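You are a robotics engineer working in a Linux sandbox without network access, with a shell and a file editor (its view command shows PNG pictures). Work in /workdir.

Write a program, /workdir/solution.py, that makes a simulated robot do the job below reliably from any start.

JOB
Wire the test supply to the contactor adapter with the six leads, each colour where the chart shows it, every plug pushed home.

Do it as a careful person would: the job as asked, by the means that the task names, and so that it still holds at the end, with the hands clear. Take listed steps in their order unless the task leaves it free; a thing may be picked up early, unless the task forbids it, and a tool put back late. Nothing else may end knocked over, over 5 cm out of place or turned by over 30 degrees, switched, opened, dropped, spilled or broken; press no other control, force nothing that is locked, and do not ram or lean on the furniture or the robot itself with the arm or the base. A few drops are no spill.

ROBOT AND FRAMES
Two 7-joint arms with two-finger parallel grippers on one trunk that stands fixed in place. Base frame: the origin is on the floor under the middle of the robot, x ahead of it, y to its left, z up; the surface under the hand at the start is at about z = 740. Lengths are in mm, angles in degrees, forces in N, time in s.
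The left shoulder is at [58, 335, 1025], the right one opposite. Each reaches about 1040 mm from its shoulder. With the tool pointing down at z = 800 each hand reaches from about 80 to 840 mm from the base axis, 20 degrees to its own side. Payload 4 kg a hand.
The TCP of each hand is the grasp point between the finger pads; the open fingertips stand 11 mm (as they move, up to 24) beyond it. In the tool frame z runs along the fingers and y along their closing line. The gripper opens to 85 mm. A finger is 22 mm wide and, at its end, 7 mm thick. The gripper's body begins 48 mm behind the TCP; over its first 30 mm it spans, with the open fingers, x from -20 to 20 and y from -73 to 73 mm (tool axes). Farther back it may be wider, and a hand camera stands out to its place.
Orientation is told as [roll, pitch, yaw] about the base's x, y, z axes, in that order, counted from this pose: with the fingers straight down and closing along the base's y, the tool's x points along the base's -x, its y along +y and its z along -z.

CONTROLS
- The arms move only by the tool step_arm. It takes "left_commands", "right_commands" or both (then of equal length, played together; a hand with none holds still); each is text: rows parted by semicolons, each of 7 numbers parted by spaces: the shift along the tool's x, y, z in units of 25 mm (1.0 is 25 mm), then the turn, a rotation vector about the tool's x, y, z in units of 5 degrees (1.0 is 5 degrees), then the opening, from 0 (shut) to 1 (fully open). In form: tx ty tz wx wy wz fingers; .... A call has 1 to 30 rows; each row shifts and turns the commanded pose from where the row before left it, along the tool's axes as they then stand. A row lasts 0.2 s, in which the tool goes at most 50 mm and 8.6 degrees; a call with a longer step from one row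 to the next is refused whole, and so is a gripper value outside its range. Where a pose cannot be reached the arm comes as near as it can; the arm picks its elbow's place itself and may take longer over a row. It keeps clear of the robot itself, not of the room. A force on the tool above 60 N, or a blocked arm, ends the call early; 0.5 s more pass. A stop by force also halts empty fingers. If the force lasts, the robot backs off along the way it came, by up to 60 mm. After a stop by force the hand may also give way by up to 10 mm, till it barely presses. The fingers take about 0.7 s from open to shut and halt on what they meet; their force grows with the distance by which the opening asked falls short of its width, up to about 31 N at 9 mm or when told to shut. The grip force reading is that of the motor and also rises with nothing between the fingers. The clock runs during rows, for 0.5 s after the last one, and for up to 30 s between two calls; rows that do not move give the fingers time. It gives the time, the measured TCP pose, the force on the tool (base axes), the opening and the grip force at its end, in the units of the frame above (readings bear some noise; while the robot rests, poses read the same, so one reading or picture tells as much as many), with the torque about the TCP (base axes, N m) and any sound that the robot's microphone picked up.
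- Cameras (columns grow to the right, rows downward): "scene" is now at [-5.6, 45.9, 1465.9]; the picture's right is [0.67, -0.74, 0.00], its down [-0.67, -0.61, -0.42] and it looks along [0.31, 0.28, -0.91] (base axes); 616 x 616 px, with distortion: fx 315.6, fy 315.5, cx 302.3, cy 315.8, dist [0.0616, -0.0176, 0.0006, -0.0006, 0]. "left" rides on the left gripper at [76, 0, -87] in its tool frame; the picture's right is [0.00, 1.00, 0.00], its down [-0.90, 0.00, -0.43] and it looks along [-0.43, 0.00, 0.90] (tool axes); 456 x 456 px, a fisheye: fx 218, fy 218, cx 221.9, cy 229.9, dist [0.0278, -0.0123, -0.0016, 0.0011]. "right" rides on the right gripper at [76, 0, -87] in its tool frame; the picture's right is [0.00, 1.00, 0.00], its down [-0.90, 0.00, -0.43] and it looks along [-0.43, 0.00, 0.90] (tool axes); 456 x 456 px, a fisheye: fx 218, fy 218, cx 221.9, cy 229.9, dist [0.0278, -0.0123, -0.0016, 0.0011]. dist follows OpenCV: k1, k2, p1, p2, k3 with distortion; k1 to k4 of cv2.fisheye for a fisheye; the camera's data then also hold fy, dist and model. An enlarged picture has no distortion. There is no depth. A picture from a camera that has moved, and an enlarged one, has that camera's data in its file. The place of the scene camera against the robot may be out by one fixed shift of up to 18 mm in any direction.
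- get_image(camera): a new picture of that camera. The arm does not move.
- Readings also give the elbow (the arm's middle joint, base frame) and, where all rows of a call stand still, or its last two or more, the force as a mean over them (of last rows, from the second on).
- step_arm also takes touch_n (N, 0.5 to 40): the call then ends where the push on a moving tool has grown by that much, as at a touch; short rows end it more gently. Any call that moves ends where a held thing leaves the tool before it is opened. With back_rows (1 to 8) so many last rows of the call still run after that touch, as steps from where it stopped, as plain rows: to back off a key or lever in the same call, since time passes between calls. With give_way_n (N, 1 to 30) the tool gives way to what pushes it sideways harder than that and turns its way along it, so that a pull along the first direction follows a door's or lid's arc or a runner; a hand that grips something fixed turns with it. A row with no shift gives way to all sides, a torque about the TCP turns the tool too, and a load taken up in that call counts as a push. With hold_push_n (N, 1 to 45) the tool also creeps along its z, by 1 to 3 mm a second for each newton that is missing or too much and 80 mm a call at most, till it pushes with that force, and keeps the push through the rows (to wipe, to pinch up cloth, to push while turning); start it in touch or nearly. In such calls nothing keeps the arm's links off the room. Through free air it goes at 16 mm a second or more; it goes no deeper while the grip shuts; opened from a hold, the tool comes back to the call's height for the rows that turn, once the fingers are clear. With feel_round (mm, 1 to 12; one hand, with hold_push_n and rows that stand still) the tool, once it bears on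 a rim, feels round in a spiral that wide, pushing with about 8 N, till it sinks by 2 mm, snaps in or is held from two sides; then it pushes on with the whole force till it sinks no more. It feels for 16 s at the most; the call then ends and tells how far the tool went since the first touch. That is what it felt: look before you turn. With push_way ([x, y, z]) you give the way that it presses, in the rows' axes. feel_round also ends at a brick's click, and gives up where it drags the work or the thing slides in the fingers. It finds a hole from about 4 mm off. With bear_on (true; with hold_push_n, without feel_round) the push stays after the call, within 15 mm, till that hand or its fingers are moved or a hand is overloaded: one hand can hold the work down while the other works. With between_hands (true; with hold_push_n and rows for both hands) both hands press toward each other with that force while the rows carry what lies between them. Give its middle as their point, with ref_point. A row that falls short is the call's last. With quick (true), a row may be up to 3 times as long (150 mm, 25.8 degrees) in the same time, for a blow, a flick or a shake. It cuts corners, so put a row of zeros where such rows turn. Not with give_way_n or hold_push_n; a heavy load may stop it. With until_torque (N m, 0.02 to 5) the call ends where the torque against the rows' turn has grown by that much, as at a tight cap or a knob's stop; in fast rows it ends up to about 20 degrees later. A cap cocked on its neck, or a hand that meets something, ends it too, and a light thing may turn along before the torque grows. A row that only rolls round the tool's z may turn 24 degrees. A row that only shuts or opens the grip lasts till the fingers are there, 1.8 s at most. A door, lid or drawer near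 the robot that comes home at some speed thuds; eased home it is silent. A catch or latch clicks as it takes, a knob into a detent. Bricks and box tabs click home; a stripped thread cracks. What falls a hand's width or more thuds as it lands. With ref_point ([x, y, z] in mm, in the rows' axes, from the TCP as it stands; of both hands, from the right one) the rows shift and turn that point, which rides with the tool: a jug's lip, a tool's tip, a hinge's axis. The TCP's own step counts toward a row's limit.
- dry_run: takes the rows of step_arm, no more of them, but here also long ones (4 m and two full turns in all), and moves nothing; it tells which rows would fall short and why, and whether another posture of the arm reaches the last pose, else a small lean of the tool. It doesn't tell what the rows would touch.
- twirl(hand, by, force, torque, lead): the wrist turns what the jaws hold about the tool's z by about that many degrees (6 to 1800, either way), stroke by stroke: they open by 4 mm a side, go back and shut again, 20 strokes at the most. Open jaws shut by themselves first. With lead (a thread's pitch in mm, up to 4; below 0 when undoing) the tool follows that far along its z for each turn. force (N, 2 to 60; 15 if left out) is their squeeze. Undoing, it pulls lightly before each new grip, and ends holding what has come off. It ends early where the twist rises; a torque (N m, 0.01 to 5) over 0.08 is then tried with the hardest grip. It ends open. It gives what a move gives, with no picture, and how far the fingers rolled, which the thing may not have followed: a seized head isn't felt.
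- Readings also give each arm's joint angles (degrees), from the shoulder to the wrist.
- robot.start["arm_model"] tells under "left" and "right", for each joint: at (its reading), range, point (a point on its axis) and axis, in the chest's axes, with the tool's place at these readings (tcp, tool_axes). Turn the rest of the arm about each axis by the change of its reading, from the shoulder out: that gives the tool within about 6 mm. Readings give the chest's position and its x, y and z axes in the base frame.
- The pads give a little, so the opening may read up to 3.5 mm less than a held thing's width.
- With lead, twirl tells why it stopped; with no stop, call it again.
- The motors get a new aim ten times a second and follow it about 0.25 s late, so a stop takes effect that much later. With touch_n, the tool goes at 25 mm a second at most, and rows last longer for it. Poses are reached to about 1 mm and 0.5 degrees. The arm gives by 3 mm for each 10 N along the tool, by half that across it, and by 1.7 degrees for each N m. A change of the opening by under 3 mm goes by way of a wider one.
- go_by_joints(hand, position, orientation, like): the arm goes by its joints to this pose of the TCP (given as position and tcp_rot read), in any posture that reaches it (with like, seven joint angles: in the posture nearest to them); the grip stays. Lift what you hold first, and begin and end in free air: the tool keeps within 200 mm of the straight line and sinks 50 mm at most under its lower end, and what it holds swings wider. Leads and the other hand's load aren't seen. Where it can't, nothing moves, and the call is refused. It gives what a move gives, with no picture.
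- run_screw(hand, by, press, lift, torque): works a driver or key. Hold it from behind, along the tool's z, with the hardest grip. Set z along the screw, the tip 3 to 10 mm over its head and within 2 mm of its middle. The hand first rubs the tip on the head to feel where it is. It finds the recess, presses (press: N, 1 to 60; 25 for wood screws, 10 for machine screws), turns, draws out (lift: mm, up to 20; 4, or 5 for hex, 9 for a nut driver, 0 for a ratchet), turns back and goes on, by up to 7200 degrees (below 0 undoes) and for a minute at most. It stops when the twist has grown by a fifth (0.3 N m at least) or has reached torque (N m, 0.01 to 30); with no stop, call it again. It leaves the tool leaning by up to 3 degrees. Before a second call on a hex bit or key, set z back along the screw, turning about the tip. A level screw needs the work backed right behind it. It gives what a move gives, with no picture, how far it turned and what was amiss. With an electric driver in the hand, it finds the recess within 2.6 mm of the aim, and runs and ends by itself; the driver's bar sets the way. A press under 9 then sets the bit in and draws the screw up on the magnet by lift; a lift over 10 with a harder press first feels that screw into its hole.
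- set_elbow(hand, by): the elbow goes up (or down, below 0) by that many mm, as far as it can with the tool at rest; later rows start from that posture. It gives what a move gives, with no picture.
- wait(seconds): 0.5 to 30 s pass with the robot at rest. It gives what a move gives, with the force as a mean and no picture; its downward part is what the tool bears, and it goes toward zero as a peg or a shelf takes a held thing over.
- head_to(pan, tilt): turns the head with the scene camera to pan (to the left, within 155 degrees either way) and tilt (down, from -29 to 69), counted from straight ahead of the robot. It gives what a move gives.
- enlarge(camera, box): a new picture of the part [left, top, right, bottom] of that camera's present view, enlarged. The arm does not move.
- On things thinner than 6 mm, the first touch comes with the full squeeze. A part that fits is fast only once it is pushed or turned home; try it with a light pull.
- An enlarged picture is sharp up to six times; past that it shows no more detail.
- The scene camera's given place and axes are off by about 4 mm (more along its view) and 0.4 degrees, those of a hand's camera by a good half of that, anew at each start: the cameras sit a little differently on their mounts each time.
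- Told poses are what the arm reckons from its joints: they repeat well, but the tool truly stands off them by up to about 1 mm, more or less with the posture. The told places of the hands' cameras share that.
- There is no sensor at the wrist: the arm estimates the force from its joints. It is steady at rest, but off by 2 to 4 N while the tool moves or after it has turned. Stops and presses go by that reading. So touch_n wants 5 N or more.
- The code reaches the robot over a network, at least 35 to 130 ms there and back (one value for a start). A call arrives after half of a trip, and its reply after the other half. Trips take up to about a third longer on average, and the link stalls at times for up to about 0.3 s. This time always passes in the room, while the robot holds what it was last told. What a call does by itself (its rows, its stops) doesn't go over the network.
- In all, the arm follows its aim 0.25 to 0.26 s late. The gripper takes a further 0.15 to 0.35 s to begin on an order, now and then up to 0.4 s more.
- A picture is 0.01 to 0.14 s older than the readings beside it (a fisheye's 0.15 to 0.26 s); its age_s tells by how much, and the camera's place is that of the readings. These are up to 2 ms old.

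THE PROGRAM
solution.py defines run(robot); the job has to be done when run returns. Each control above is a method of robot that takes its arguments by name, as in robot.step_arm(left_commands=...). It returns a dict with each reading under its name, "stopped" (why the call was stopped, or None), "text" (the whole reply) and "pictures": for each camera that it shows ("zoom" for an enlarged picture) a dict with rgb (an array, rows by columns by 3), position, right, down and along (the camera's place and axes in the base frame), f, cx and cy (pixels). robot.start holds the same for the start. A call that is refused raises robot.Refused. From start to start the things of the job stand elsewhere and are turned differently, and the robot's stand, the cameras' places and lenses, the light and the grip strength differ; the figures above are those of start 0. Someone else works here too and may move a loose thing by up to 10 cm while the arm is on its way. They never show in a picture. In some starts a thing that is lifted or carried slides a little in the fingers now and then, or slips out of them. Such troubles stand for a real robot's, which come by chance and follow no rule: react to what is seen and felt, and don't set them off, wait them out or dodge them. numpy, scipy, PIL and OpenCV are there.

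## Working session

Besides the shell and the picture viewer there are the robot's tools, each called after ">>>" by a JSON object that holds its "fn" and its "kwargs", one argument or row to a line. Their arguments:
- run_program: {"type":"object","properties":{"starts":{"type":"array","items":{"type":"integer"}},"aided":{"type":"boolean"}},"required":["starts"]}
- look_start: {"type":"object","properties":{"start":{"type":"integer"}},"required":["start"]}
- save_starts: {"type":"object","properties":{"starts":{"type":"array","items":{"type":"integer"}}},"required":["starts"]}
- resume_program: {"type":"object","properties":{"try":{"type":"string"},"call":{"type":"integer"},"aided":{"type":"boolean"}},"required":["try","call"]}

Start 0 reads:
time: 0.0
left_position: [402.5, 578.6, 1086.5]
left_tcp_rot: [0.0, 0.0, 0.0]
left_force: [0.0, 0.0, 0.0]
left_torque: [0.0, 0.0, 0.0]
left_gripper_width: 85.3
left_finger_force: 0.1
left_joint angles: [-20.4, 15.5, 21.6, 81.7, -5.6, 84.0, -138.1]
left_elbow: [164.9, 375.1, 1430.1]
right_position: [375.1, 26.8, 1109.9]
right_tcp_rot: [0.0, 0.0, -0.1]
right_force: [0.0, 0.0, 0.0]
right_torque: [0.0, 0.0, 0.0]
right_gripper_width: 85.3
right_finger_force: 0.0
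right_joint angles: [50.8, 22.5, 3.9, 66.4, -1.5, 91.2, 132.7]
right_elbow: [166.0, -208.0, 1413.0]
chest position: [-0.0, -0.1, 1024.8]
chest axes: [[1.0, 0.0, 0.0], [0.0, 1.0, 0.0], [0.0, 0.0, 1.0]]
head pan, tilt: [42.3, 65.4]
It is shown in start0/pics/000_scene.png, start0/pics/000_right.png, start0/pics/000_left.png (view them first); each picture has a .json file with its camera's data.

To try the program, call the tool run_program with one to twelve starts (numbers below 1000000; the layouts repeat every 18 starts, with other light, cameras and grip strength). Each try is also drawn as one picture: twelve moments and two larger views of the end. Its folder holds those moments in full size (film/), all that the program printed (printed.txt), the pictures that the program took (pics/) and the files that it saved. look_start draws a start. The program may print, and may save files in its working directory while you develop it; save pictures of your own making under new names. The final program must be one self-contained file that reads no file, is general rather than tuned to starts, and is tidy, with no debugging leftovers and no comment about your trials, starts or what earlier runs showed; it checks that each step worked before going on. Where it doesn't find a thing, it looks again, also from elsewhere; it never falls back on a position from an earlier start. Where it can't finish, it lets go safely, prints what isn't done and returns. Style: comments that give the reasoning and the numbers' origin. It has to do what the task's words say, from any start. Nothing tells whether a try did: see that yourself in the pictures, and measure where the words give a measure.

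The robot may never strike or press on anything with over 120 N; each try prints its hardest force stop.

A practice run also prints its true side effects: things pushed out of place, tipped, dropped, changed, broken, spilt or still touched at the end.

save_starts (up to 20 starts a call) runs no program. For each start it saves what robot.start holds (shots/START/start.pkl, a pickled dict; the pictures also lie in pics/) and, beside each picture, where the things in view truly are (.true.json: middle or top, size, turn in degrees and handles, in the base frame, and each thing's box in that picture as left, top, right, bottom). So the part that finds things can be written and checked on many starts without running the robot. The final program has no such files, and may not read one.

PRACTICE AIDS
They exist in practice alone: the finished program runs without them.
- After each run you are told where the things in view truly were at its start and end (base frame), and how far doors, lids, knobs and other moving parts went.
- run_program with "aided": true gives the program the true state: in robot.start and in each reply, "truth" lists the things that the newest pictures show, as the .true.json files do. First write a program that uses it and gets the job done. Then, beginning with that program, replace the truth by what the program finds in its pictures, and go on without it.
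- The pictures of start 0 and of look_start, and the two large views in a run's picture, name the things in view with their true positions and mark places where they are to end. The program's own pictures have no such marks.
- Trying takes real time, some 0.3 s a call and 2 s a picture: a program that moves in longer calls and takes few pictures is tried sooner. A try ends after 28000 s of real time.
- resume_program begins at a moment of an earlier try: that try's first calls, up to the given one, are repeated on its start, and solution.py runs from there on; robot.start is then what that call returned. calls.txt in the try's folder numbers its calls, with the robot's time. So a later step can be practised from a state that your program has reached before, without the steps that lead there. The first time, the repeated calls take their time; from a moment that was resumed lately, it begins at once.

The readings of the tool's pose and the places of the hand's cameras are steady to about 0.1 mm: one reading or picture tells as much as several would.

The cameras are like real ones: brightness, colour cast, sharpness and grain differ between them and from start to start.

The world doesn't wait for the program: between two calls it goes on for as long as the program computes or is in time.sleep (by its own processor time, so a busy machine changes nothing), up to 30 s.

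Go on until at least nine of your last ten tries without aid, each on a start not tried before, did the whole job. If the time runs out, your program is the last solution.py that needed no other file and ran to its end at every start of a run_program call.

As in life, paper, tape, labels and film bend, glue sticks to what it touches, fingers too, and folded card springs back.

```bash
cd /workdir; ls -laR . | head -50; cat start0/pics/*.json; nproc; free -g; python3 -c "import cv2, scipy, numpy; print(cv2.__version__, scipy.__version__, numpy.__version__)"
```

```text
.:
total 16
drwxr-xr-x  4 agent agent 4096 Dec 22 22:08 .
drwxr-xr-x 22 root  root  4096 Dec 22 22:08 ..
drwxr-xr-x  2 agent agent 4096 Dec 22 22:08 pics
drwxr-xr-x  3 agent agent 4096 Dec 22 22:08 start0

./pics:
total 8
drwxr-xr-x 2 agent agent 4096 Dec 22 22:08 .
drwxr-xr-x 4 agent agent 4096 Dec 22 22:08 ..

./start0:
total 12
drwxr-xr-x 3 agent agent 4096 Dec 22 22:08 .
drwxr-xr-x 4 agent agent 4096 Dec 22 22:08 ..
drwxr-xr-x 2 agent agent 4096 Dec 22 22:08 pics

./start0/pics:
total 1068
drwxr-xr-x 2 agent agent   4096 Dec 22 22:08 .
drwxr-xr-x 3 agent agent   4096 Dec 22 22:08 ..
-rw-r--r-- 1 agent agent    272 Jan  1  1970 000_left.json
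-rw-r--r-- 1 agent agent 276453 Jan  1  1970 000_left.png
-rw-r--r-- 1 agent agent    271 Jan  1  1970 000_right.json
-rw-r--r-- 1 agent agent 265874 Jan  1  1970 000_right.png
-rw-r--r-- 1 agent agent    272 Jan  1  1970 000_scene.json
-rw-r--r-- 1 agent agent 528382 Jan  1  1970 000_scene.png
{"position": [326.7, 578.1, 1173.9], "right": [0.0003, 1.0, -0.0002], "down": [0.9032, -0.0002, 0.4292], "along": [0.4292, -0.0004, -0.9032], "f": 218.0, "cx": 221.9, "cy": 229.9, "fy": 218.0, "dist": [0.0278, -0.0123, -0.0016, 0.0011], "model": "fisheye", "age_s": 0.236}{"position": [298.9, 28.0, 1196.4], "right": [0.0021, 1.0, -0.0006], "down": [0.9029, -0.0017, 0.4299], "along": [0.4299, -0.0014, -0.9029], "f": 218.0, "cx": 221.9, "cy": 229.9, "fy": 218.0, "dist": [0.0278, -0.0123, -0.0016, 0.0011], "model": "fisheye", "age_s": 0.256}{"position": [-5.6, 45.9, 1465.9], "right": [0.6732, -0.7394, 0.0], "down": [-0.6724, -0.6122, -0.416], "along": [0.3076, 0.2801, -0.9094], "f": 315.6, "cx": 302.3, "cy": 315.8, "fy": 315.5, "dist": [0.0616, -0.0176, 0.0006, -0.0006, 0], "model": "radial", "age_s": 0.051}2
               total        used        free      shared  buff/cache   available
Mem:               3           0           3           0           0           3
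Swap:              0           0           0
4.12.0 1.16.1 2.3.5
```

View /workdir/start0/pics/000_scene.png

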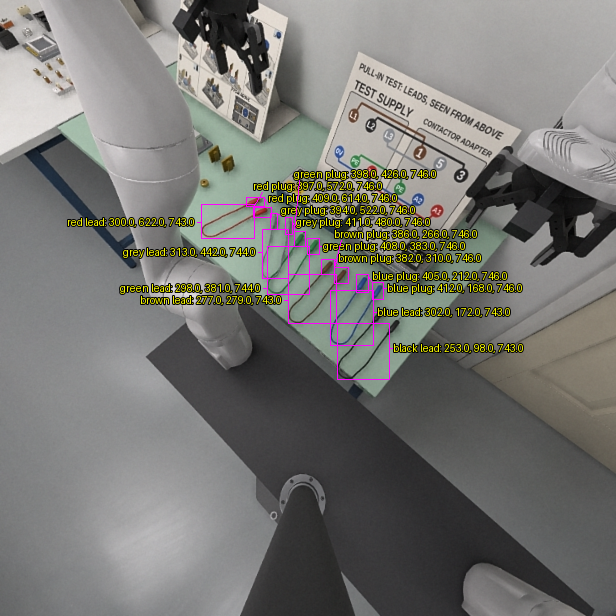

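View /workdir/start0/pics/000_right.png

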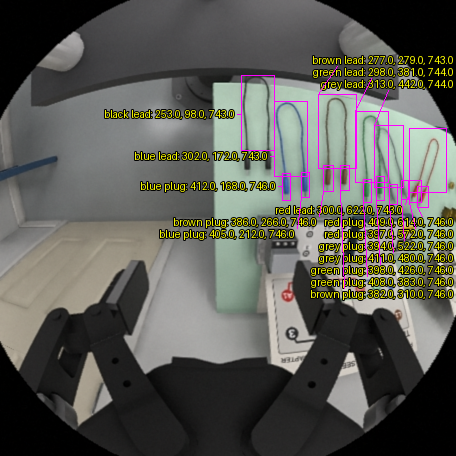

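View /workdir/start0/pics/000_left.png

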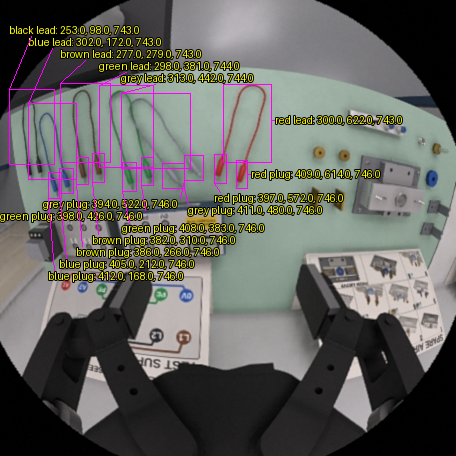

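>>> {"fn": "save_starts", "kwargs": {
  "starts": [0,1,2,3,4,5,6,7,8,9,10,11,12,13,14,15,16,17]
}}

```text
shots/0: start.pkl, pics/000_scene.true.json, pics/000_right.true.json, pics/000_left.true.json
shots/1: start.pkl, pics/000_scene.true.json, pics/000_right.true.json, pics/000_left.true.json
shots/2: start.pkl, pics/000_scene.true.json, pics/000_right.true.json, pics/000_left.true.json
shots/3: start.pkl, pics/000_scene.true.json, pics/000_right.true.json, pics/000_left.true.json
shots/4: start.pkl, pics/000_scene.true.json, pics/000_right.true.json, pics/000_left.true.json
shots/5: start.pkl, pics/000_scene.true.json, pics/000_right.true.json, pics/000_left.true.json
shots/6: start.pkl, pics/000_scene.true.json, pics/000_right.true.json, pics/000_left.true.json
shots/7: start.pkl, pics/000_scene.true.json, pics/000_right.true.json, pics/000_left.true.json
shots/8: start.pkl, pics/000_scene.true.json, pics/000_right.true.json, pics/000_left.true.json
shots/9: start.pkl, pics/000_scene.true.json, pics/000_right.true.json, pics/000_left.true.json
shots/10: start.pkl, pics/000_scene.true.json, pics/000_right.true.json, pics/000_left.true.json
shots/11: start.pkl, pics/000_scene.true.json, pics/000_right.true.json, pics/000_left.true.json
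shots/12: start.pkl, pics/000_scene.true.json, pics/000_right.true.json, pics/000_left.true.json
shots/13: start.pkl, pics/000_scene.true.json, pics/000_right.true.json, pics/000_left.true.json
shots/14: start.pkl, pics/000_scene.true.json, pics/000_right.true.json, pics/000_left.true.json
shots/15: start.pkl, pics/000_scene.true.json, pics/000_right.true.json, pics/000_left.true.json
shots/16: start.pkl, pics/000_scene.true.json, pics/000_right.true.json, pics/000_left.true.json
shots/17: start.pkl, pics/000_scene.true.json, pics/000_right.true.json, pics/000_left.true.json
```

```bash
cd /workdir; ls -R shots/0; cat shots/0/pics/000_scene.true.json; echo; cat shots/0/pics/000_left.true.json; echo; python3 -c "
import pickle
d=pickle.load(open('shots/0/start.pkl','rb'))
for k,v in d.items():
    if k=='pictures':
        for c,p in v.items():
            print(c,{a:(b if a!='rgb' else b.shape) for a,b in p.items()})
    else: print(k,':',v)
"
```

```text
shots/0:
pics
start.pkl

shots/0/pics:
000_left.json
000_left.png
000_left.true.json
000_right.json
000_right.png
000_right.true.json
000_scene.json
000_scene.png
000_scene.true.json
{"time_s": 0.0, "things": [{"name": "red lead", "centre": [300.0, 622.0, 743.0], "corners": [[236.0, 620.0, 742.0], [371.0, 579.0, 746.0], [383.0, 622.0, 746.0], [243.0, 654.0, 742.0]], "top_z": 746.0, "box": [201, 204, 254, 238]}, {"name": "red plug", "centre": [409.0, 614.0, 746.0], "size": [13.0, 13.0, 58.0], "yaw": -106.0, "tilt": 90, "foot_top_z": [740.0, 753.0], "box": [246, 197, 264, 206]}, {"name": "red plug", "centre": [397.0, 572.0, 746.0], "size": [13.0, 13.0, 58.0], "yaw": -106.0, "tilt": 90, "foot_top_z": [740.0, 753.0], "box": [253, 207, 271, 217]}, {"name": "grey lead", "centre": [313.0, 442.0, 744.0], "corners": [[249.0, 418.0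, 742.0], [267.0, 393.0, 743.0], [389.0, 464.0, 746.0], [372.0, 507.0, 746.0]], "top_z": 746.0, "box": [262, 229, 288, 278]}, {"name": "grey plug", "centre": [394.0, 522.0, 746.0], "size": [13.0, 13.0, 58.0], "yaw": -56.0, "tilt": 90, "foot_top_z": [740.0, 753.0], "box": [270, 213, 277, 229]}, {"name": "grey plug", "centre": [411.0, 480.0, 746.0], "size": [13.0, 13.0, 58.0], "yaw": -55.0, "tilt": 90, "foot_top_z": [740.0, 753.0], "box": [285, 217, 292, 234]}, {"name": "green lead", "centre": [298.0, 381.0, 744.0], "corners": [[231.0, 384.0, 748.0], [236.0, 354.0, 744.0], [382.0, 378.0, 746.0], [372.0, 420.0, 746.0]], "top_z": 748.0, "box": [267, 246, 309, 294]}, {"name": "green plug", "centre": [398.0, 426.0, 746.0], "size": [13.0, 13.0, 58.0], "yaw": -77.0, "tilt": 90, "foot_top_z": [740.0, 753.0], "box": [294, 231, 305, 246]}, {"name": "green plug", "centre": [408.0, 383.0, 746.0], "size": [13.0, 13.0, 58.0], "yaw": -79.0, "tilt": 90, "foot_top_z": [740.0, 753.0], "box": [307, 238, 319, 254]}, {"name": "brown lead", "centre": [277.0, 279.0, 743.0], "corners": [[211.0, 290.0, 742.0], [211.0, 260.0, 742.0], [359.0, 264.0, 746.0], [355.0, 308.0, 746.0]], "top_z": 746.0, "box": [288, 274, 336, 323]}, {"name": "brown plug", "centre": [382.0, 310.0, 746.0], "size": [13.0, 13.0, 58.0], "yaw": -85.0, "tilt": 90, "foot_top_z": [740.0, 753.0], "box": [321, 259, 334, 274]}, {"name": "brown plug", "centre": [386.0, 266.0, 746.0], "size": [13.0, 13.0, 58.0], "yaw": -85.0, "tilt": 90, "foot_top_z": [740.0, 753.0], "box": [334, 267, 348, 283]}, {"name": "blue lead", "centre": [302.0, 172.0, 743.0], "corners": [[235.0, 174.0, 742.0], [241.0, 145.0, 742.0], [385.0, 164.0, 746.0], [378.0, 207.0, 746.0]], "top_z": 746.0, "box": [330, 290, 373, 345]}, {"name": "blue plug", "centre": [405.0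, 212.0, 746.0], "size": [13.0, 13.0, 58.0], "yaw": -81.0, "tilt": 90, "foot_top_z": [740.0, 753.0], "box": [356, 274, 368, 292]}, {"name": "blue plug", "centre": [412.0, 168.0, 746.0], "size": [13.0, 13.0, 58.0], "yaw": -81.0, "tilt": 90, "foot_top_z": [740.0, 753.0], "box": [372, 282, 383, 299]}, {"name": "black lead", "centre": [253.0, 98.0, 743.0], "corners": [[187.0, 113.0, 742.0], [190.0, 79.0, 742.0], [334.0, 80.0, 746.0], [332.0, 124.0, 746.0]], "top_z": 746.0, "box": [337, 323, 389, 379]}]}
{"time_s": 0.0, "things": [{"name": "red lead", "centre": [300.0, 622.0, 743.0], "corners": [[236.0, 620.0, 742.0], [371.0, 579.0, 746.0], [383.0, 622.0, 746.0], [243.0, 654.0, 742.0]], "top_z": 746.0, "box": [223, 84, 271, 162]}, {"name": "red plug", "centre": [409.0, 614.0, 746.0], "size": [13.0, 13.0, 58.0], "yaw": -106.0, "tilt": 90, "foot_top_z": [740.0, 753.0], "box": [236, 160, 247, 188]}, {"name": "red plug", "centre": [397.0, 572.0, 746.0], "size": [13.0, 13.0, 58.0], "yaw": -106.0, "tilt": 90, "foot_top_z": [740.0, 753.0], "box": [214, 154, 226, 183]}, {"name": "grey lead", "centre": [313.0, 442.0, 744.0], "corners": [[249.0, 418.0, 742.0], [267.0, 393.0, 743.0], [389.0, 464.0, 746.0], [372.0, 507.0, 746.0]], "top_z": 746.0, "box": [121, 93, 190, 168]}, {"name": "grey plug", "centre": [394.0, 522.0, 746.0], "size": [13.0, 13.0, 58.0], "yaw": -56.0, "tilt": 90, "foot_top_z": [740.0, 753.0], "box": [184, 155, 203, 180]}, {"name": "grey plug", "centre": [411.0, 480.0, 746.0], "size": [13.0, 13.0, 58.0], "yaw": -55.0, "tilt": 90, "foot_top_z": [740.0, 753.0], "box": [162, 163, 184, 188]}, {"name": "green lead", "centre": [298.0, 381.0, 744.0], "corners": [[231.0, 384.0, 748.0], [236.0, 354.0, 744.0], [382.0, 378.0, 746.0], [372.0, 420.0, 746.0]], "top_z": 748.0, "box":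 [99, 85, 153, 167]}, {"name": "green plug", "centre": [398.0, 426.0, 746.0], "size": [13.0, 13.0, 58.0], "yaw": -77.0, "tilt": 90, "foot_top_z": [740.0, 753.0], "box": [141, 157, 153, 185]}, {"name": "green plug", "centre": [408.0, 383.0, 746.0], "size": [13.0, 13.0, 58.0], "yaw": -79.0, "tilt": 90, "foot_top_z": [740.0, 753.0], "box": [122, 162, 136, 191]}, {"name": "brown lead", "centre": [277.0, 279.0, 743.0], "corners": [[211.0, 290.0, 742.0], [211.0, 260.0, 742.0], [359.0, 264.0, 746.0], [355.0, 308.0, 746.0]], "top_z": 746.0, "box": [60, 83, 110, 162]}, {"name": "brown plug", "centre": [382.0, 310.0, 746.0], "size": [13.0, 13.0, 58.0], "yaw": -85.0, "tilt": 90, "foot_top_z": [740.0, 753.0], "box": [92, 153, 104, 182]}, {"name": "brown plug", "centre": [386.0, 266.0, 746.0], "size": [13.0, 13.0, 58.0], "yaw": -85.0, "tilt": 90, "foot_top_z": [740.0, 753.0], "box": [76, 157, 88, 184]}, {"name": "blue lead", "centre": [302.0, 172.0, 743.0], "corners": [[235.0, 174.0, 742.0], [241.0, 145.0, 742.0], [385.0, 164.0, 746.0], [378.0, 207.0, 746.0]], "top_z": 746.0, "box": [28, 103, 76, 179]}, {"name": "blue plug", "centre": [405.0, 212.0, 746.0], "size": [13.0, 13.0, 58.0], "yaw": -81.0, "tilt": 90, "foot_top_z": [740.0, 753.0], "box": [59, 168, 73, 193]}, {"name": "blue plug", "centre": [412.0, 168.0, 746.0], "size": [13.0, 13.0, 58.0], "yaw": -81.0, "tilt": 90, "foot_top_z": [740.0, 753.0], "box": [48, 172, 61, 198]}, {"name": "black lead", "centre": [253.0, 98.0, 743.0], "corners": [[187.0, 113.0, 742.0], [190.0, 79.0, 742.0], [334.0, 80.0, 746.0], [332.0, 124.0, 746.0]], "top_z": 746.0, "box": [9, 89, 54, 164]}]}
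stopped : None
text : time: 0.0
left_position: [402.5, 578.6, 1086.5]
left_tcp_rot: [0.0, 0.0, 0.0]
left_force: [0.0, 0.0, 0.0]
left_torque: [0.0, 0.0, 0.0]
left_gripper_width: 85.3
left_finger_force: 0.1
left_joint angles: [-20.4, 15.5, 21.6, 81.7, -5.6, 84.0, -138.1]
left_elbow: [164.9, 375.1, 1430.1]
right_position: [375.1, 26.8, 1109.9]
right_tcp_rot: [0.0, 0.0, -0.1]
right_force: [0.0, 0.0, 0.0]
right_torque: [0.0, 0.0, 0.0]
right_gripper_width: 85.3
right_finger_force: 0.0
right_joint angles: [50.8, 22.5, 3.9, 66.4, -1.5, 91.2, 132.7]
right_elbow: [166.0, -208.0, 1413.0]
chest position: [-0.0, -0.1, 1024.8]
chest axes: [[1.0, 0.0, 0.0], [0.0, 1.0, 0.0], [0.0, 0.0, 1.0]]
head pan, tilt: [42.3, 65.4]
time : 0.0
left_position : [402.5, 578.6, 1086.5]
left_tcp_rot : [0.0, 0.0, 0.0]
left_force : [0.0, 0.0, 0.0]
left_torque : [0.0, 0.0, 0.0]
left_gripper_width : 85.3
left_finger_force : 0.1
left_joint angles : [-20.4, 15.5, 21.6, 81.7, -5.6, 84.0, -138.1]
left_elbow : [164.9, 375.1, 1430.1]
right_position : [375.1, 26.8, 1109.9]
right_tcp_rot : [0.0, 0.0, -0.1]
right_force : [0.0, 0.0, 0.0]
right_torque : [0.0, 0.0, 0.0]
right_gripper_width : 85.3
right_finger_force : 0.0
right_joint angles : [50.8, 22.5, 3.9, 66.4, -1.5, 91.2, 132.7]
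right_elbow : [166.0, -208.0, 1413.0]
chest position : [-0.0, -0.1, 1024.8]
chest axes : [[1.0, 0.0, 0.0], [0.0, 1.0, 0.0], [0.0, 0.0, 1.0]]
head pan, tilt : [42.3, 65.4]
scene {'position': array([  -5.6,   45.9, 1465.9]), 'right': array([ 0.6732, -0.7394,  0.    ]), 'down': array([-0.6724, -0.6122, -0.416 ]), 'along': array([ 0.3076,  0.2801, -0.9094]), 'f': 315.6, 'cx': 302.3, 'cy': 315.8, 'fy': 315.5, 'dist': array([ 0.0616, -0.0176,  0.0006, -0.0006,  0.    ]), 'model': 'radial', 'age_s': 0.051, 'rgb': (616, 616, 3)}
right {'position': array([ 298.9,   28. , 1196.4]), 'right': array([ 2.1e-03,  1.0e+00, -6.0e-04]), 'down': array([ 0.9029, -0.0017,  0.4299]), 'along': array([ 0.4299, -0.0014, -0.9029]), 'f': 218.0, 'cx': 221.9, 'cy': 229.9, 'fy': 218.0, 'dist': array([ 0.0278, -0.0123, -0.0016,  0.0011]), 'model': 'fisheye', 'age_s': 0.256, 'rgb': (456, 456, 3)}
left {'position': array([ 326.7,  578.1, 1173.9]), 'right': array([ 3.e-04,  1.e+00, -2.e-04]), 'down': array([ 9.032e-01, -2.000e-04,  4.292e-01]), 'along': array([ 4.292e-01, -4.000e-04, -9.032e-01]), 'f': 218.0, 'cx': 221.9, 'cy': 229.9, 'fy': 218.0, 'dist': array([ 0.0278, -0.0123, -0.0016,  0.0011]), 'model': 'fisheye', 'age_s': 0.236, 'rgb': (456, 456, 3)}
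arm_model : {'left': {'at': [-20.36, 15.45, 21.59, 81.66, -5.65, 83.99, -138.15], 'range': [[-175.0, 175.0], [-126.0, 126.0], [-175.0, 175.0], [2.0, 145.0], [-175.0, 175.0], [-117.0, 117.0], [-175.0, 175.0]], 'point': [[60.0, 330.0, -128.4], [58.1, 335.0, 0.0], [108.5, 360.5, 202.8], [165.2, 375.2, 404.9], [323.8, 508.7, 382.4], [402.4, 578.8, 371.2], [402.4, 578.7, 203.7]], 'axis': [[0.0, 0.0, -1.0], [-0.3479, 0.9375, 0.0], [0.2498, 0.0927, 0.9639], [-0.656, 0.7484, 0.098], [0.741, 0.6632, -0.1053], [-0.6669, 0.7451, 0.0002], [-0.0005, -0.0002, -1.0]], 'slides': [False, False, False, False, False, False, False], 'tcp': [402.4, 578.6, 61.7], 'tool_axes': [[-1.0, 0.0003, 0.0005], [0.0003, 1.0, -0.0002], [-0.0005, -0.0002, -1.0]]}, 'right': {'at': [50.76, 22.51, 3.89, 66.39, -1.48, 91.16, 132.71], 'range': [[-175.0, 175.0], [-126.0, 126.0], [-175.0, 175.0], [2.0, 145.0], [-175.0, 175.0], [-117.0, 117.0], [-175.0, 175.0]], 'point': [[60.0, -330.0, -128.4], [64.2, -333.4, 0.0], [120.1, -275.0, 194.3], [166.4, -208.3, 388.5], [303.3, -51.1, 392.5], [375.1, 26.7, 394.6], [375.0, 26.8, 227.2]], 'axis': [[0.0, 0.0, 1.0], [-0.7745, 0.6326, 0.0], [-0.2422, -0.2966, -0.9238], [-0.733, 0.6797, -0.026], [-0.6794, -0.7335, -0.02], [-0.7336, 0.6796, -0.0002], [0.0, 0.0004, 1.0]], 'slides': [False, False, False, False, False, False, False], 'tcp': [375.0, 26.7, 85.1], 'tool_axes': [[-1.0, 0.0018, 0.0], [0.0018, 1.0, -0.0004], [0.0, -0.0004, -1.0]]}}
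```

View /workdir/shots/0/pics/000_scene.png

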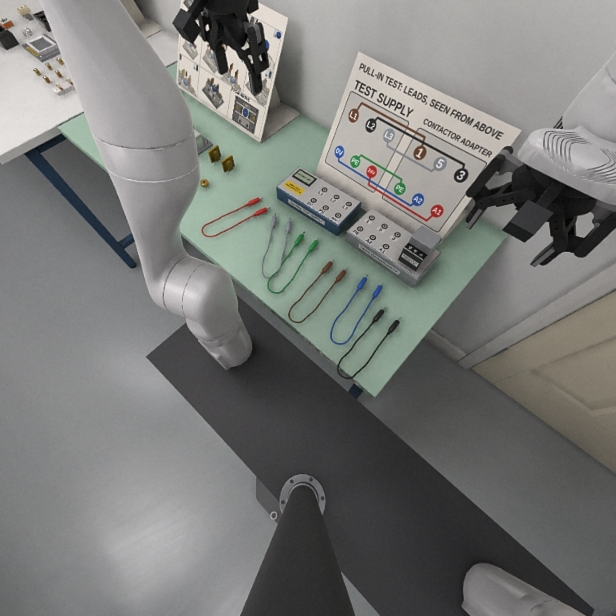

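```bash
cd /workdir; mkdir -p tmp; python3 -c "
import cv2, numpy as np
for g in range(3):
    ims=[]
    for s in range(g*6,g*6+6):
        im=cv2.imread(f'shots/{s}/pics/000_scene.png')[0:450]
        cv2.putText(im,str(s),(10,440),0,1,(0,255,255),2)
        ims.append(im)
    cv2.imwrite(f'tmp/m{g}.png',np.vstack([np.hstack(ims[:3]),np.hstack(ims[3:])]))
"
python3 -c "
import pickle,json
for s in range(18):
    d=pickle.load(open(f'shots/{s}/start.pkl','rb'))
    print(s,d['left_position'],d['left_tcp_rot'],d['right_position'],d['right_tcp_rot'],d['chest position'],d['head pan, tilt'],d['pictures']['scene']['f'],d['pictures']['left']['f'],d['pictures']['left']['model'],d['pictures']['scene']['rgb'].shape,d['pictures']['left']['rgb'].shape)
    seen={}
    for c in ['scene','left','right']:
        for t in json.load(open(f'shots/{s}/pics/000_{c}.true.json'))['things']:
            seen[(t['name'],tuple(t.get('centre',t.get('top',[]))))]=t
    print('   ',[(k[0][:-5],int(k[1][0]),int(k[1][1]),int(k[1][2]),int(t.get('yaw'))) for k,t in seen.items() if 'lead' not in k[0]])
"
```

```text
0 [402.5, 578.6, 1086.5] [0.0, 0.0, 0.0] [375.1, 26.8, 1109.9] [0.0, 0.0, -0.1] [-0.0, -0.1, 1024.8] [42.3, 65.4] 315.6 218.0 fisheye (616, 616, 3) (456, 456, 3)
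    [('red', 409, 614, 746, -106), ('red', 397, 572, 746, -106), ('grey', 394, 522, 746, -56), ('grey', 411, 480, 746, -55), ('green', 398, 426, 746, -77), ('green', 408, 383, 746, -79), ('brown', 382, 310, 746, -85), ('brown', 386, 266, 746, -85), ('blue', 405, 212, 746, -81), ('blue', 412, 168, 746, -81)]
1 [470.9, 271.9, 1096.3] [-0.1, -0.2, 0.0] [518.7, -162.0, 1015.8] [0.0, -0.1, 0.0] [-0.0, 0.2, 1025.0] [8.3, 57.5] 317.4 218.0 fisheye (616, 616, 3) (456, 456, 3)
    [('red', 776, 290, 746, -165), ('red', 734, 279, 746, -165), ('grey', 675, 237, 746, -165), ('grey', 633, 226, 746, -165), ('green', 667, 148, 746, -135), ('green', 636, 117, 746, -135), ('brown', 546, 103, 746, -137), ('brown', 513, 73, 746, -137), ('blue', 495, 20, 746, -134), ('blue', 464, -11, 746, -134)]
2 [435.7, 147.3, 1048.7] [0.0, -0.1, -0.1] [471.5, -269.9, 1074.7] [0.0, 0.0, 0.0] [-0.1, -0.1, 1024.9] [1.1, 51.4] 314.0 218.0 fisheye (616, 616, 3) (456, 456, 3)
    [('red', 779, 166, 746, -148), ('red', 742, 143, 746, -148), ('grey', 671, 103, 746, -114), ('grey', 654, 63, 746, -114), ('green', 639, -6, 746, -133), ('green', 609, -38, 746, -133), ('brown', 554, -58, 746, -134), ('brown', 523, -89, 746, -134), ('blue', 486, -120, 746, -139), ('blue', 453, -148, 746, -139)]
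3 [430.4, 456.8, 1081.4] [0.1, 0.0, 0.1] [452.1, 83.9, 1053.8] [0.1, -0.1, 0.1] [0.0, 0.2, 1024.8] [46.4, 60.8] 277.7 218.0 fisheye (616, 616, 3) (456, 456, 3)
    [('red', 342, 544, 746, -96), ('red', 329, 503, 746, -90), ('grey', 334, 456, 746, -110), ('grey', 318, 416, 746, -116), ('green', 417, 377, 746, -93), ('green', 415, 333, 746, -93), ('brown', 397, 286, 746, -100), ('brown', 390, 242, 746, -100), ('blue', 418, 179, 746, -77), ('blue', 428, 136, 746, -78)]
4 [518.8, 161.5, 1006.8] [-0.1, -0.1, 0.0] [453.2, -300.0, 1077.4] [0.0, 0.0, 0.0] [-0.0, -0.1, 1024.8] [3.5, 58.6] 278.8 218.0 fisheye (616, 616, 3) (456, 456, 3)
    [('red', 752, 166, 746, -125), ('red', 726, 130, 746, -132), ('grey', 728, 71, 746, -155), ('grey', 688, 53, 746, -155), ('green', 647, -19, 746, -133), ('green', 617, -51, 746, -133), ('brown', 592, -75, 746, -128), ('brown', 565, -109, 746, -128), ('blue', 509, -119, 746, -138), ('blue', 471, -144, 746, -138)]
5 [525.5, 138.8, 1030.7] [0.0, 0.0, 0.0] [473.6, -268.3, 1005.3] [-0.1, -0.2, 0.0] [0.2, -0.1, 1024.7] [-1.9, 58.8] 250.3 218.0 fisheye (616, 616, 3) (456, 456, 3)
    [('red', 738, 99, 746, -136), ('red', 707, 68, 746, -136), ('grey', 670, 65, 746, -136), ('grey', 638, 34, 746, -136), ('green', 619, -29, 746, -138), ('green', 586, -58, 746, -138), ('brown', 526, -83, 746, -152), ('brown', 487, -104, 746, -152), ('blue', 477, -176, 746, -122), ('blue', 453, -214, 746, -122)]
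6 [442.1, 126.8, 1046.2] [0.0, 0.0, 0.0] [494.6, -225.1, 1049.0] [0.1, 0.0, 0.0] [-0.1, 0.0, 1024.7] [-0.4, 57.3] 262.1 218.0 fisheye (616, 616, 3) (456, 456, 3)
    [('red', 832, 164, 746, -151), ('red', 793, 143, 746, -151), ('grey', 680, 135, 746, -128), ('grey', 653, 101, 746, -128), ('green', 633, 27, 746, -138), ('green', 600, -3, 746, -138), ('brown', 537, -31, 746, -151), ('brown', 499, -53, 746, -151), ('blue', 486, -126, 746, -140), ('blue', 452, -154, 746, -140)]
7 [452.4, 80.6, 1049.0] [0.0, 0.0, -0.1] [444.0, -313.3, 1101.2] [0.0, 0.0, 0.0] [-0.0, 0.1, 1024.7] [-2.5, 49.1] 239.1 218.0 fisheye (616, 616, 3) (456, 456, 3)
    [('red', 714, 147, 746, -117), ('red', 694, 108, 746, -117), ('grey', 670, 29, 746, -140), ('grey', 636, 1, 746, -140), ('green', 577, -17, 746, -140), ('green', 543, -45, 746, -140), ('brown', 528, -96, 746, -131), ('brown', 500, -129, 746, -131), ('blue', 475, -158, 746, -125), ('blue', 450, -194, 746, -125)]
8 [517.8, 163.0, 1028.0] [0.0, 0.0, -0.2] [412.1, -203.5, 1099.8] [0.1, 0.0, 0.0] [0.1, -0.1, 1025.0] [-7.3, 51.7] 313.2 218.0 fisheye (616, 616, 3) (456, 456, 3)
    [('red', 851, 145, 746, -139), ('red', 818, 115, 746, -139), ('grey', 713, 64, 746, -155), ('grey', 673, 46, 746, -155), ('green', 641, 13, 746, -135), ('green', 610, -19, 746, -135), ('brown', 573, -74, 746, -140), ('brown', 539, -102, 746, -140), ('blue', 514, -152, 746, -144), ('blue', 478, -177, 746, -144)]
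9 [491.9, 231.9, 1012.3] [0.0, -0.1, 0.0] [421.3, -182.2, 1088.8] [0.0, 0.0, 0.0] [0.1, 0.0, 1024.9] [1.3, 51.5] 247.6 218.0 fisheye (616, 616, 3) (456, 456, 3)
    [('red', 750, 176, 746, -166), ('red', 707, 166, 746, -166), ('grey', 656, 121, 746, -123), ('grey', 632, 84, 746, -123), ('green', 628, 19, 746, -139), ('green', 595, -10, 746, -139), ('brown', 521, -6, 746, -158), ('brown', 480, -23, 746, -158), ('blue', 462, -93, 746, -139), ('blue', 429, -122, 746, -139)]
10 [499.5, 214.9, 1020.7] [0.0, 0.0, 0.0] [487.7, -240.9, 1037.3] [0.0, -0.1, -0.1] [-0.0, 0.1, 1024.8] [9.4, 65.0] 308.6 218.0 fisheye (616, 616, 3) (456, 456, 3)
    [('red', 718, 220, 746, -135), ('red', 687, 189, 746, -135), ('grey', 629, 155, 746, -130), ('grey', 601, 121, 746, -130), ('green', 588, 44, 746, -132), ('green', 558, 11, 746, -132), ('brown', 519, -10, 746, -122), ('brown', 495, -47, 746, -122), ('blue', 447, -78, 746, -120), ('blue', 423, -113, 746, -125)]
11 [428.0, 167.9, 1070.5] [0.0, 0.0, 0.0] [481.0, -252.4, 1012.1] [0.1, 0.0, -0.1] [-0.2, -0.0, 1024.9] [2.7, 57.7] 269.7 218.0 fisheye (616, 616, 3) (456, 456, 3)
    [('red', 471, 278, 746, -60), ('red', 493, 240, 746, -60), ('grey', 442, 155, 747, 112), ('grey', 452, 119, 746, 84), ('green', 516, 56, 746, -97), ('green', 510, 13, 746, -99), ('brown', 492, -28, 746, -82), ('brown', 498, -72, 746, -82), ('blue', 486, -125, 746, -75), ('blue', 497, -168, 746, -74)]
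12 [534.9, 95.1, 1022.0] [0.0, 0.0, 0.0] [446.6, -310.7, 1060.0] [0.0, -0.1, -0.1] [-0.2, -0.1, 1024.9] [-11.7, 63.6] 258.1 218.0 fisheye (616, 616, 3) (456, 456, 3)
    [('red', 708, 57, 746, -121), ('red', 686, 27, 746, -121), ('grey', 614, -11, 746, -150), ('grey', 583, -40, 746, -147), ('green', 626, -113, 746, -157), ('green', 586, -131, 746, -157), ('brown', 518, -144, 746, -140), ('brown', 489, -165, 746, -122), ('blue', 496, -248, 746, -139), ('blue', 461, -275, 746, -144)]
13 [503.8, 203.4, 1008.4] [0.0, 0.0, 0.0] [504.2, -204.3, 1015.0] [0.0, -0.1, 0.0] [-0.0, -0.0, 1025.0] [-1.8, 66.3] 239.9 218.0 fisheye (616, 616, 3) (456, 456, 3)
    [('red', 562, 309, 746, -102), ('red', 553, 265, 746, -102), ('grey', 469, 161, 746, -91), ('grey', 469, 117, 746, -91), ('green', 509, 43, 746, -77), ('green', 517, 0, 746, -77), ('brown', 505, -45, 746, -105), ('brown', 506, -80, 746, -100), ('blue', 528, -131, 746, 77), ('blue', 513, -171, 746, 5)]
14 [446.2, 110.8, 1094.8] [0.0, 0.0, 0.0] [463.6, -283.6, 1082.4] [0.0, 0.1, 0.0] [-0.0, -0.0, 1024.8] [-4.9, 64.7] 287.6 218.0 fisheye (616, 616, 3) (456, 456, 3)
    [('red', 381, 245, 746, -117), ('red', 361, 205, 746, -117), ('grey', 398, 140, 746, -89), ('grey', 399, 96, 746, -89), ('green', 370, 51, 746, -93), ('green', 367, 7, 746, -93), ('brown', 422, -52, 746, -91), ('brown', 421, -96, 746, -91), ('blue', 427, -135, 746, -100), ('blue', 419, -178, 746, -100)]
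15 [450.7, 90.4, 1104.2] [0.0, 0.0, -0.1] [474.3, -266.5, 1073.7] [0.0, -0.1, -0.2] [-0.0, 0.0, 1024.9] [-2.1, 59.2] 314.9 218.0 fisheye (616, 616, 3) (456, 456, 3)
    [('red', 702, 154, 746, -162), ('red', 660, 140, 746, -162), ('grey', 641, 83, 746, -138), ('grey', 608, 54, 746, -138), ('green', 558, 12, 746, -116), ('green', 548, -20, 746, -115), ('brown', 550, -106, 746, -154), ('brown', 510, -125, 746, -154), ('blue', 487, -171, 746, -139), ('blue', 454, -200, 746, -139)]
16 [498.9, 215.2, 1020.7] [0.0, 0.0, 0.1] [503.3, -203.6, 1025.5] [0.0, 0.0, 0.1] [-0.1, -0.1, 1024.9] [4.3, 62.3] 262.8 218.0 fisheye (616, 616, 3) (456, 456, 3)
    [('red', 403, 286, 746, -74), ('red', 415, 244, 746, -74), ('grey', 324, 166, 746, -55), ('grey', 352, 129, 746, -55), ('green', 391, 80, 746, -101), ('green', 383, 36, 746, -100), ('brown', 395, -41, 746, -82), ('brown', 401, -84, 746, -82), ('blue', 394, -112, 747, 104), ('blue', 391, -153, 746, 67)]
17 [441.0, 130.3, 1063.1] [0.0, 0.0, 0.0] [437.6, -323.3, 1084.8] [0.0, -0.1, -0.2] [0.0, 0.2, 1024.9] [-10.3, 56.7] 242.9 218.0 fisheye (616, 616, 3) (456, 456, 3)
    [('red', 681, 78, 746, -134), ('red', 651, 47, 746, -134), ('grey', 736, 6, 746, -144), ('grey', 700, -19, 746, -144), ('green', 646, -84, 746, -126), ('green', 620, -120, 746, -126), ('brown', 581, -127, 746, -136), ('brown', 550, -158, 746, -136), ('blue', 483, -179, 746, -127), ('blue', 456, -214, 746, -127)]
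```

View /workdir/tmp/m0.png

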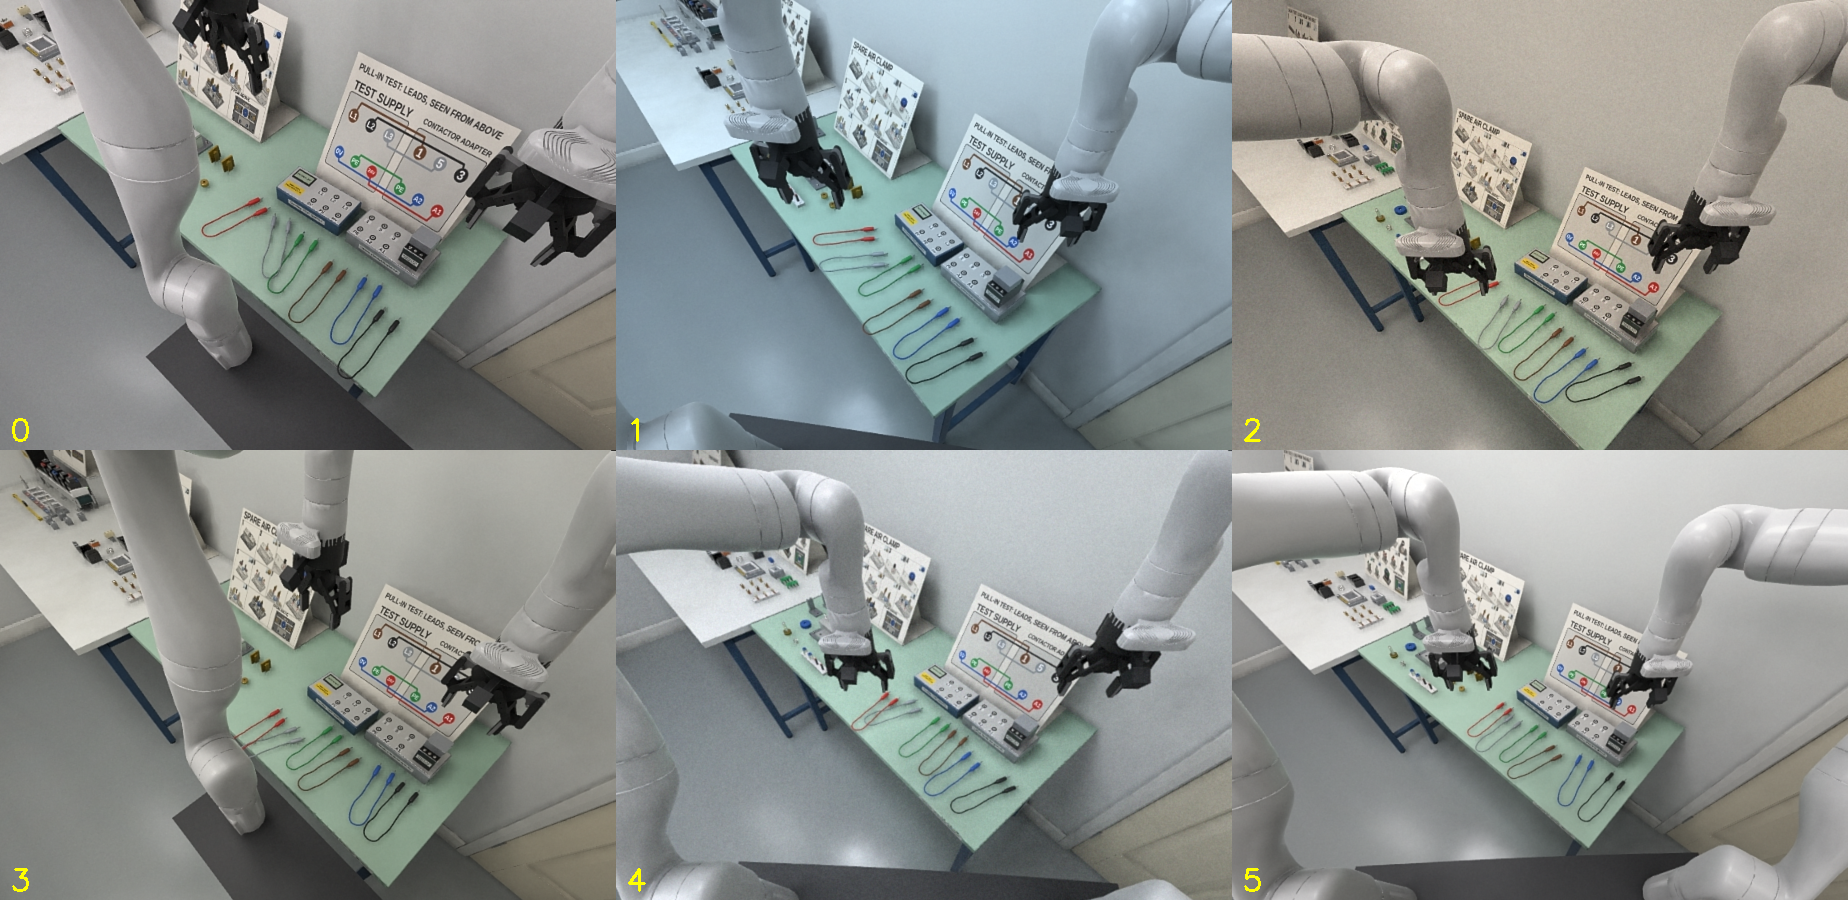

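View /workdir/tmp/m1.png

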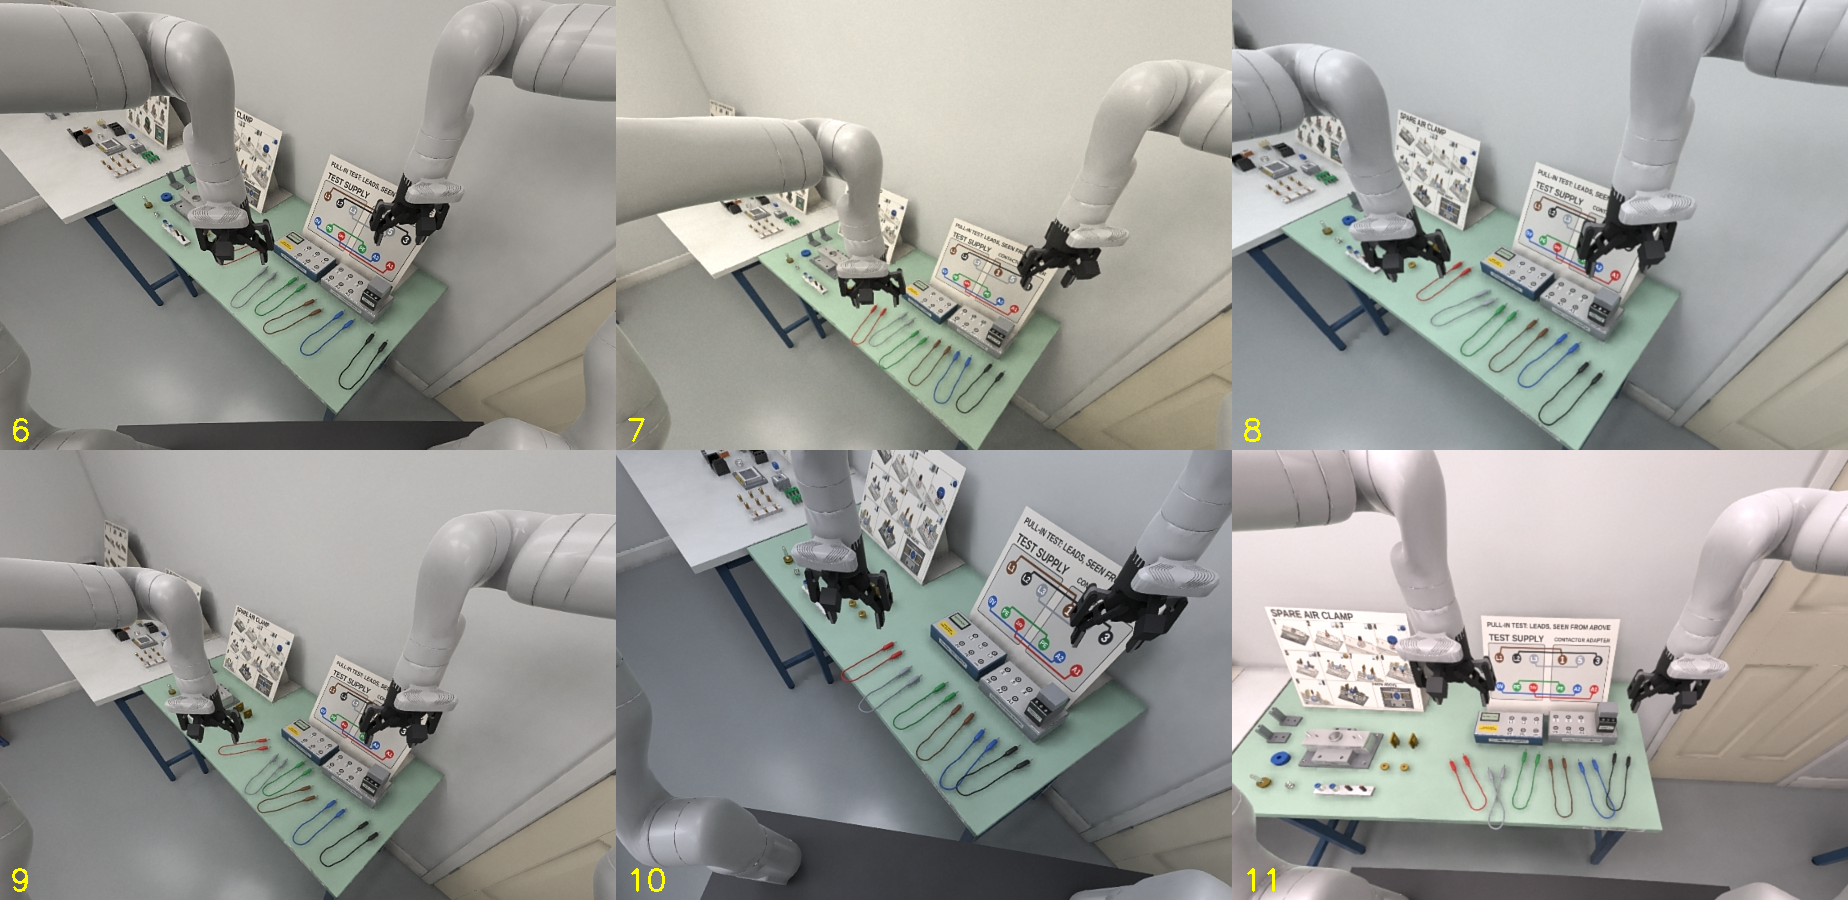

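View /workdir/tmp/m2.png

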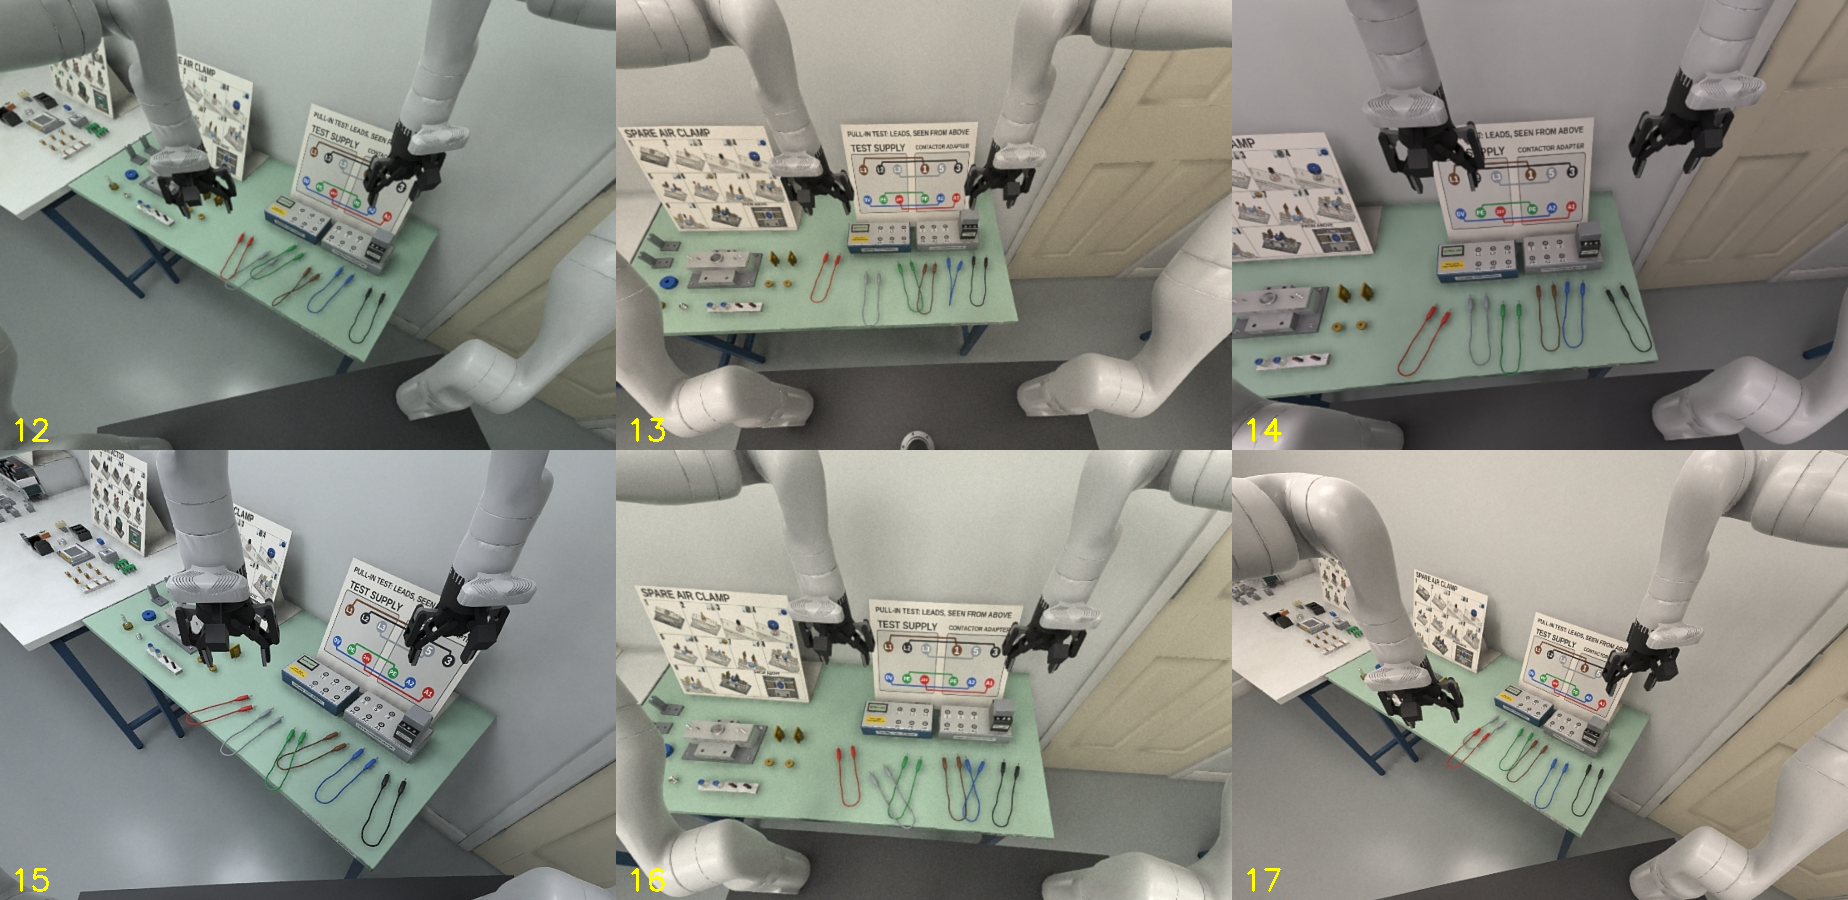

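```bash
cd /workdir; cat > solution.py <<'EOF'
import numpy as np, cv2, pickle
def run(robot):
    print([k for k in robot.start])
    print([m for m in dir(robot) if not m.startswith('_')])
    out=[]
    for box in ([195,205,385,305],[200,230,295,290],[285,220,375,280],[200,110,370,250],[290,275,370,355],[300,280,330,310],[160,280,300,385]):
        r=robot.enlarge(camera='scene',box=box)
        print(r['text']); 
        p=r['pictures']['zoom']
        print({a:(b if a!='rgb' else b.shape) for a,b in p.items()})
        print(r.get('truth'))
        out.append(r)
    pickle.dump(out,open('out.pkl','wb'))
EOF
```

```text
(no output)
```

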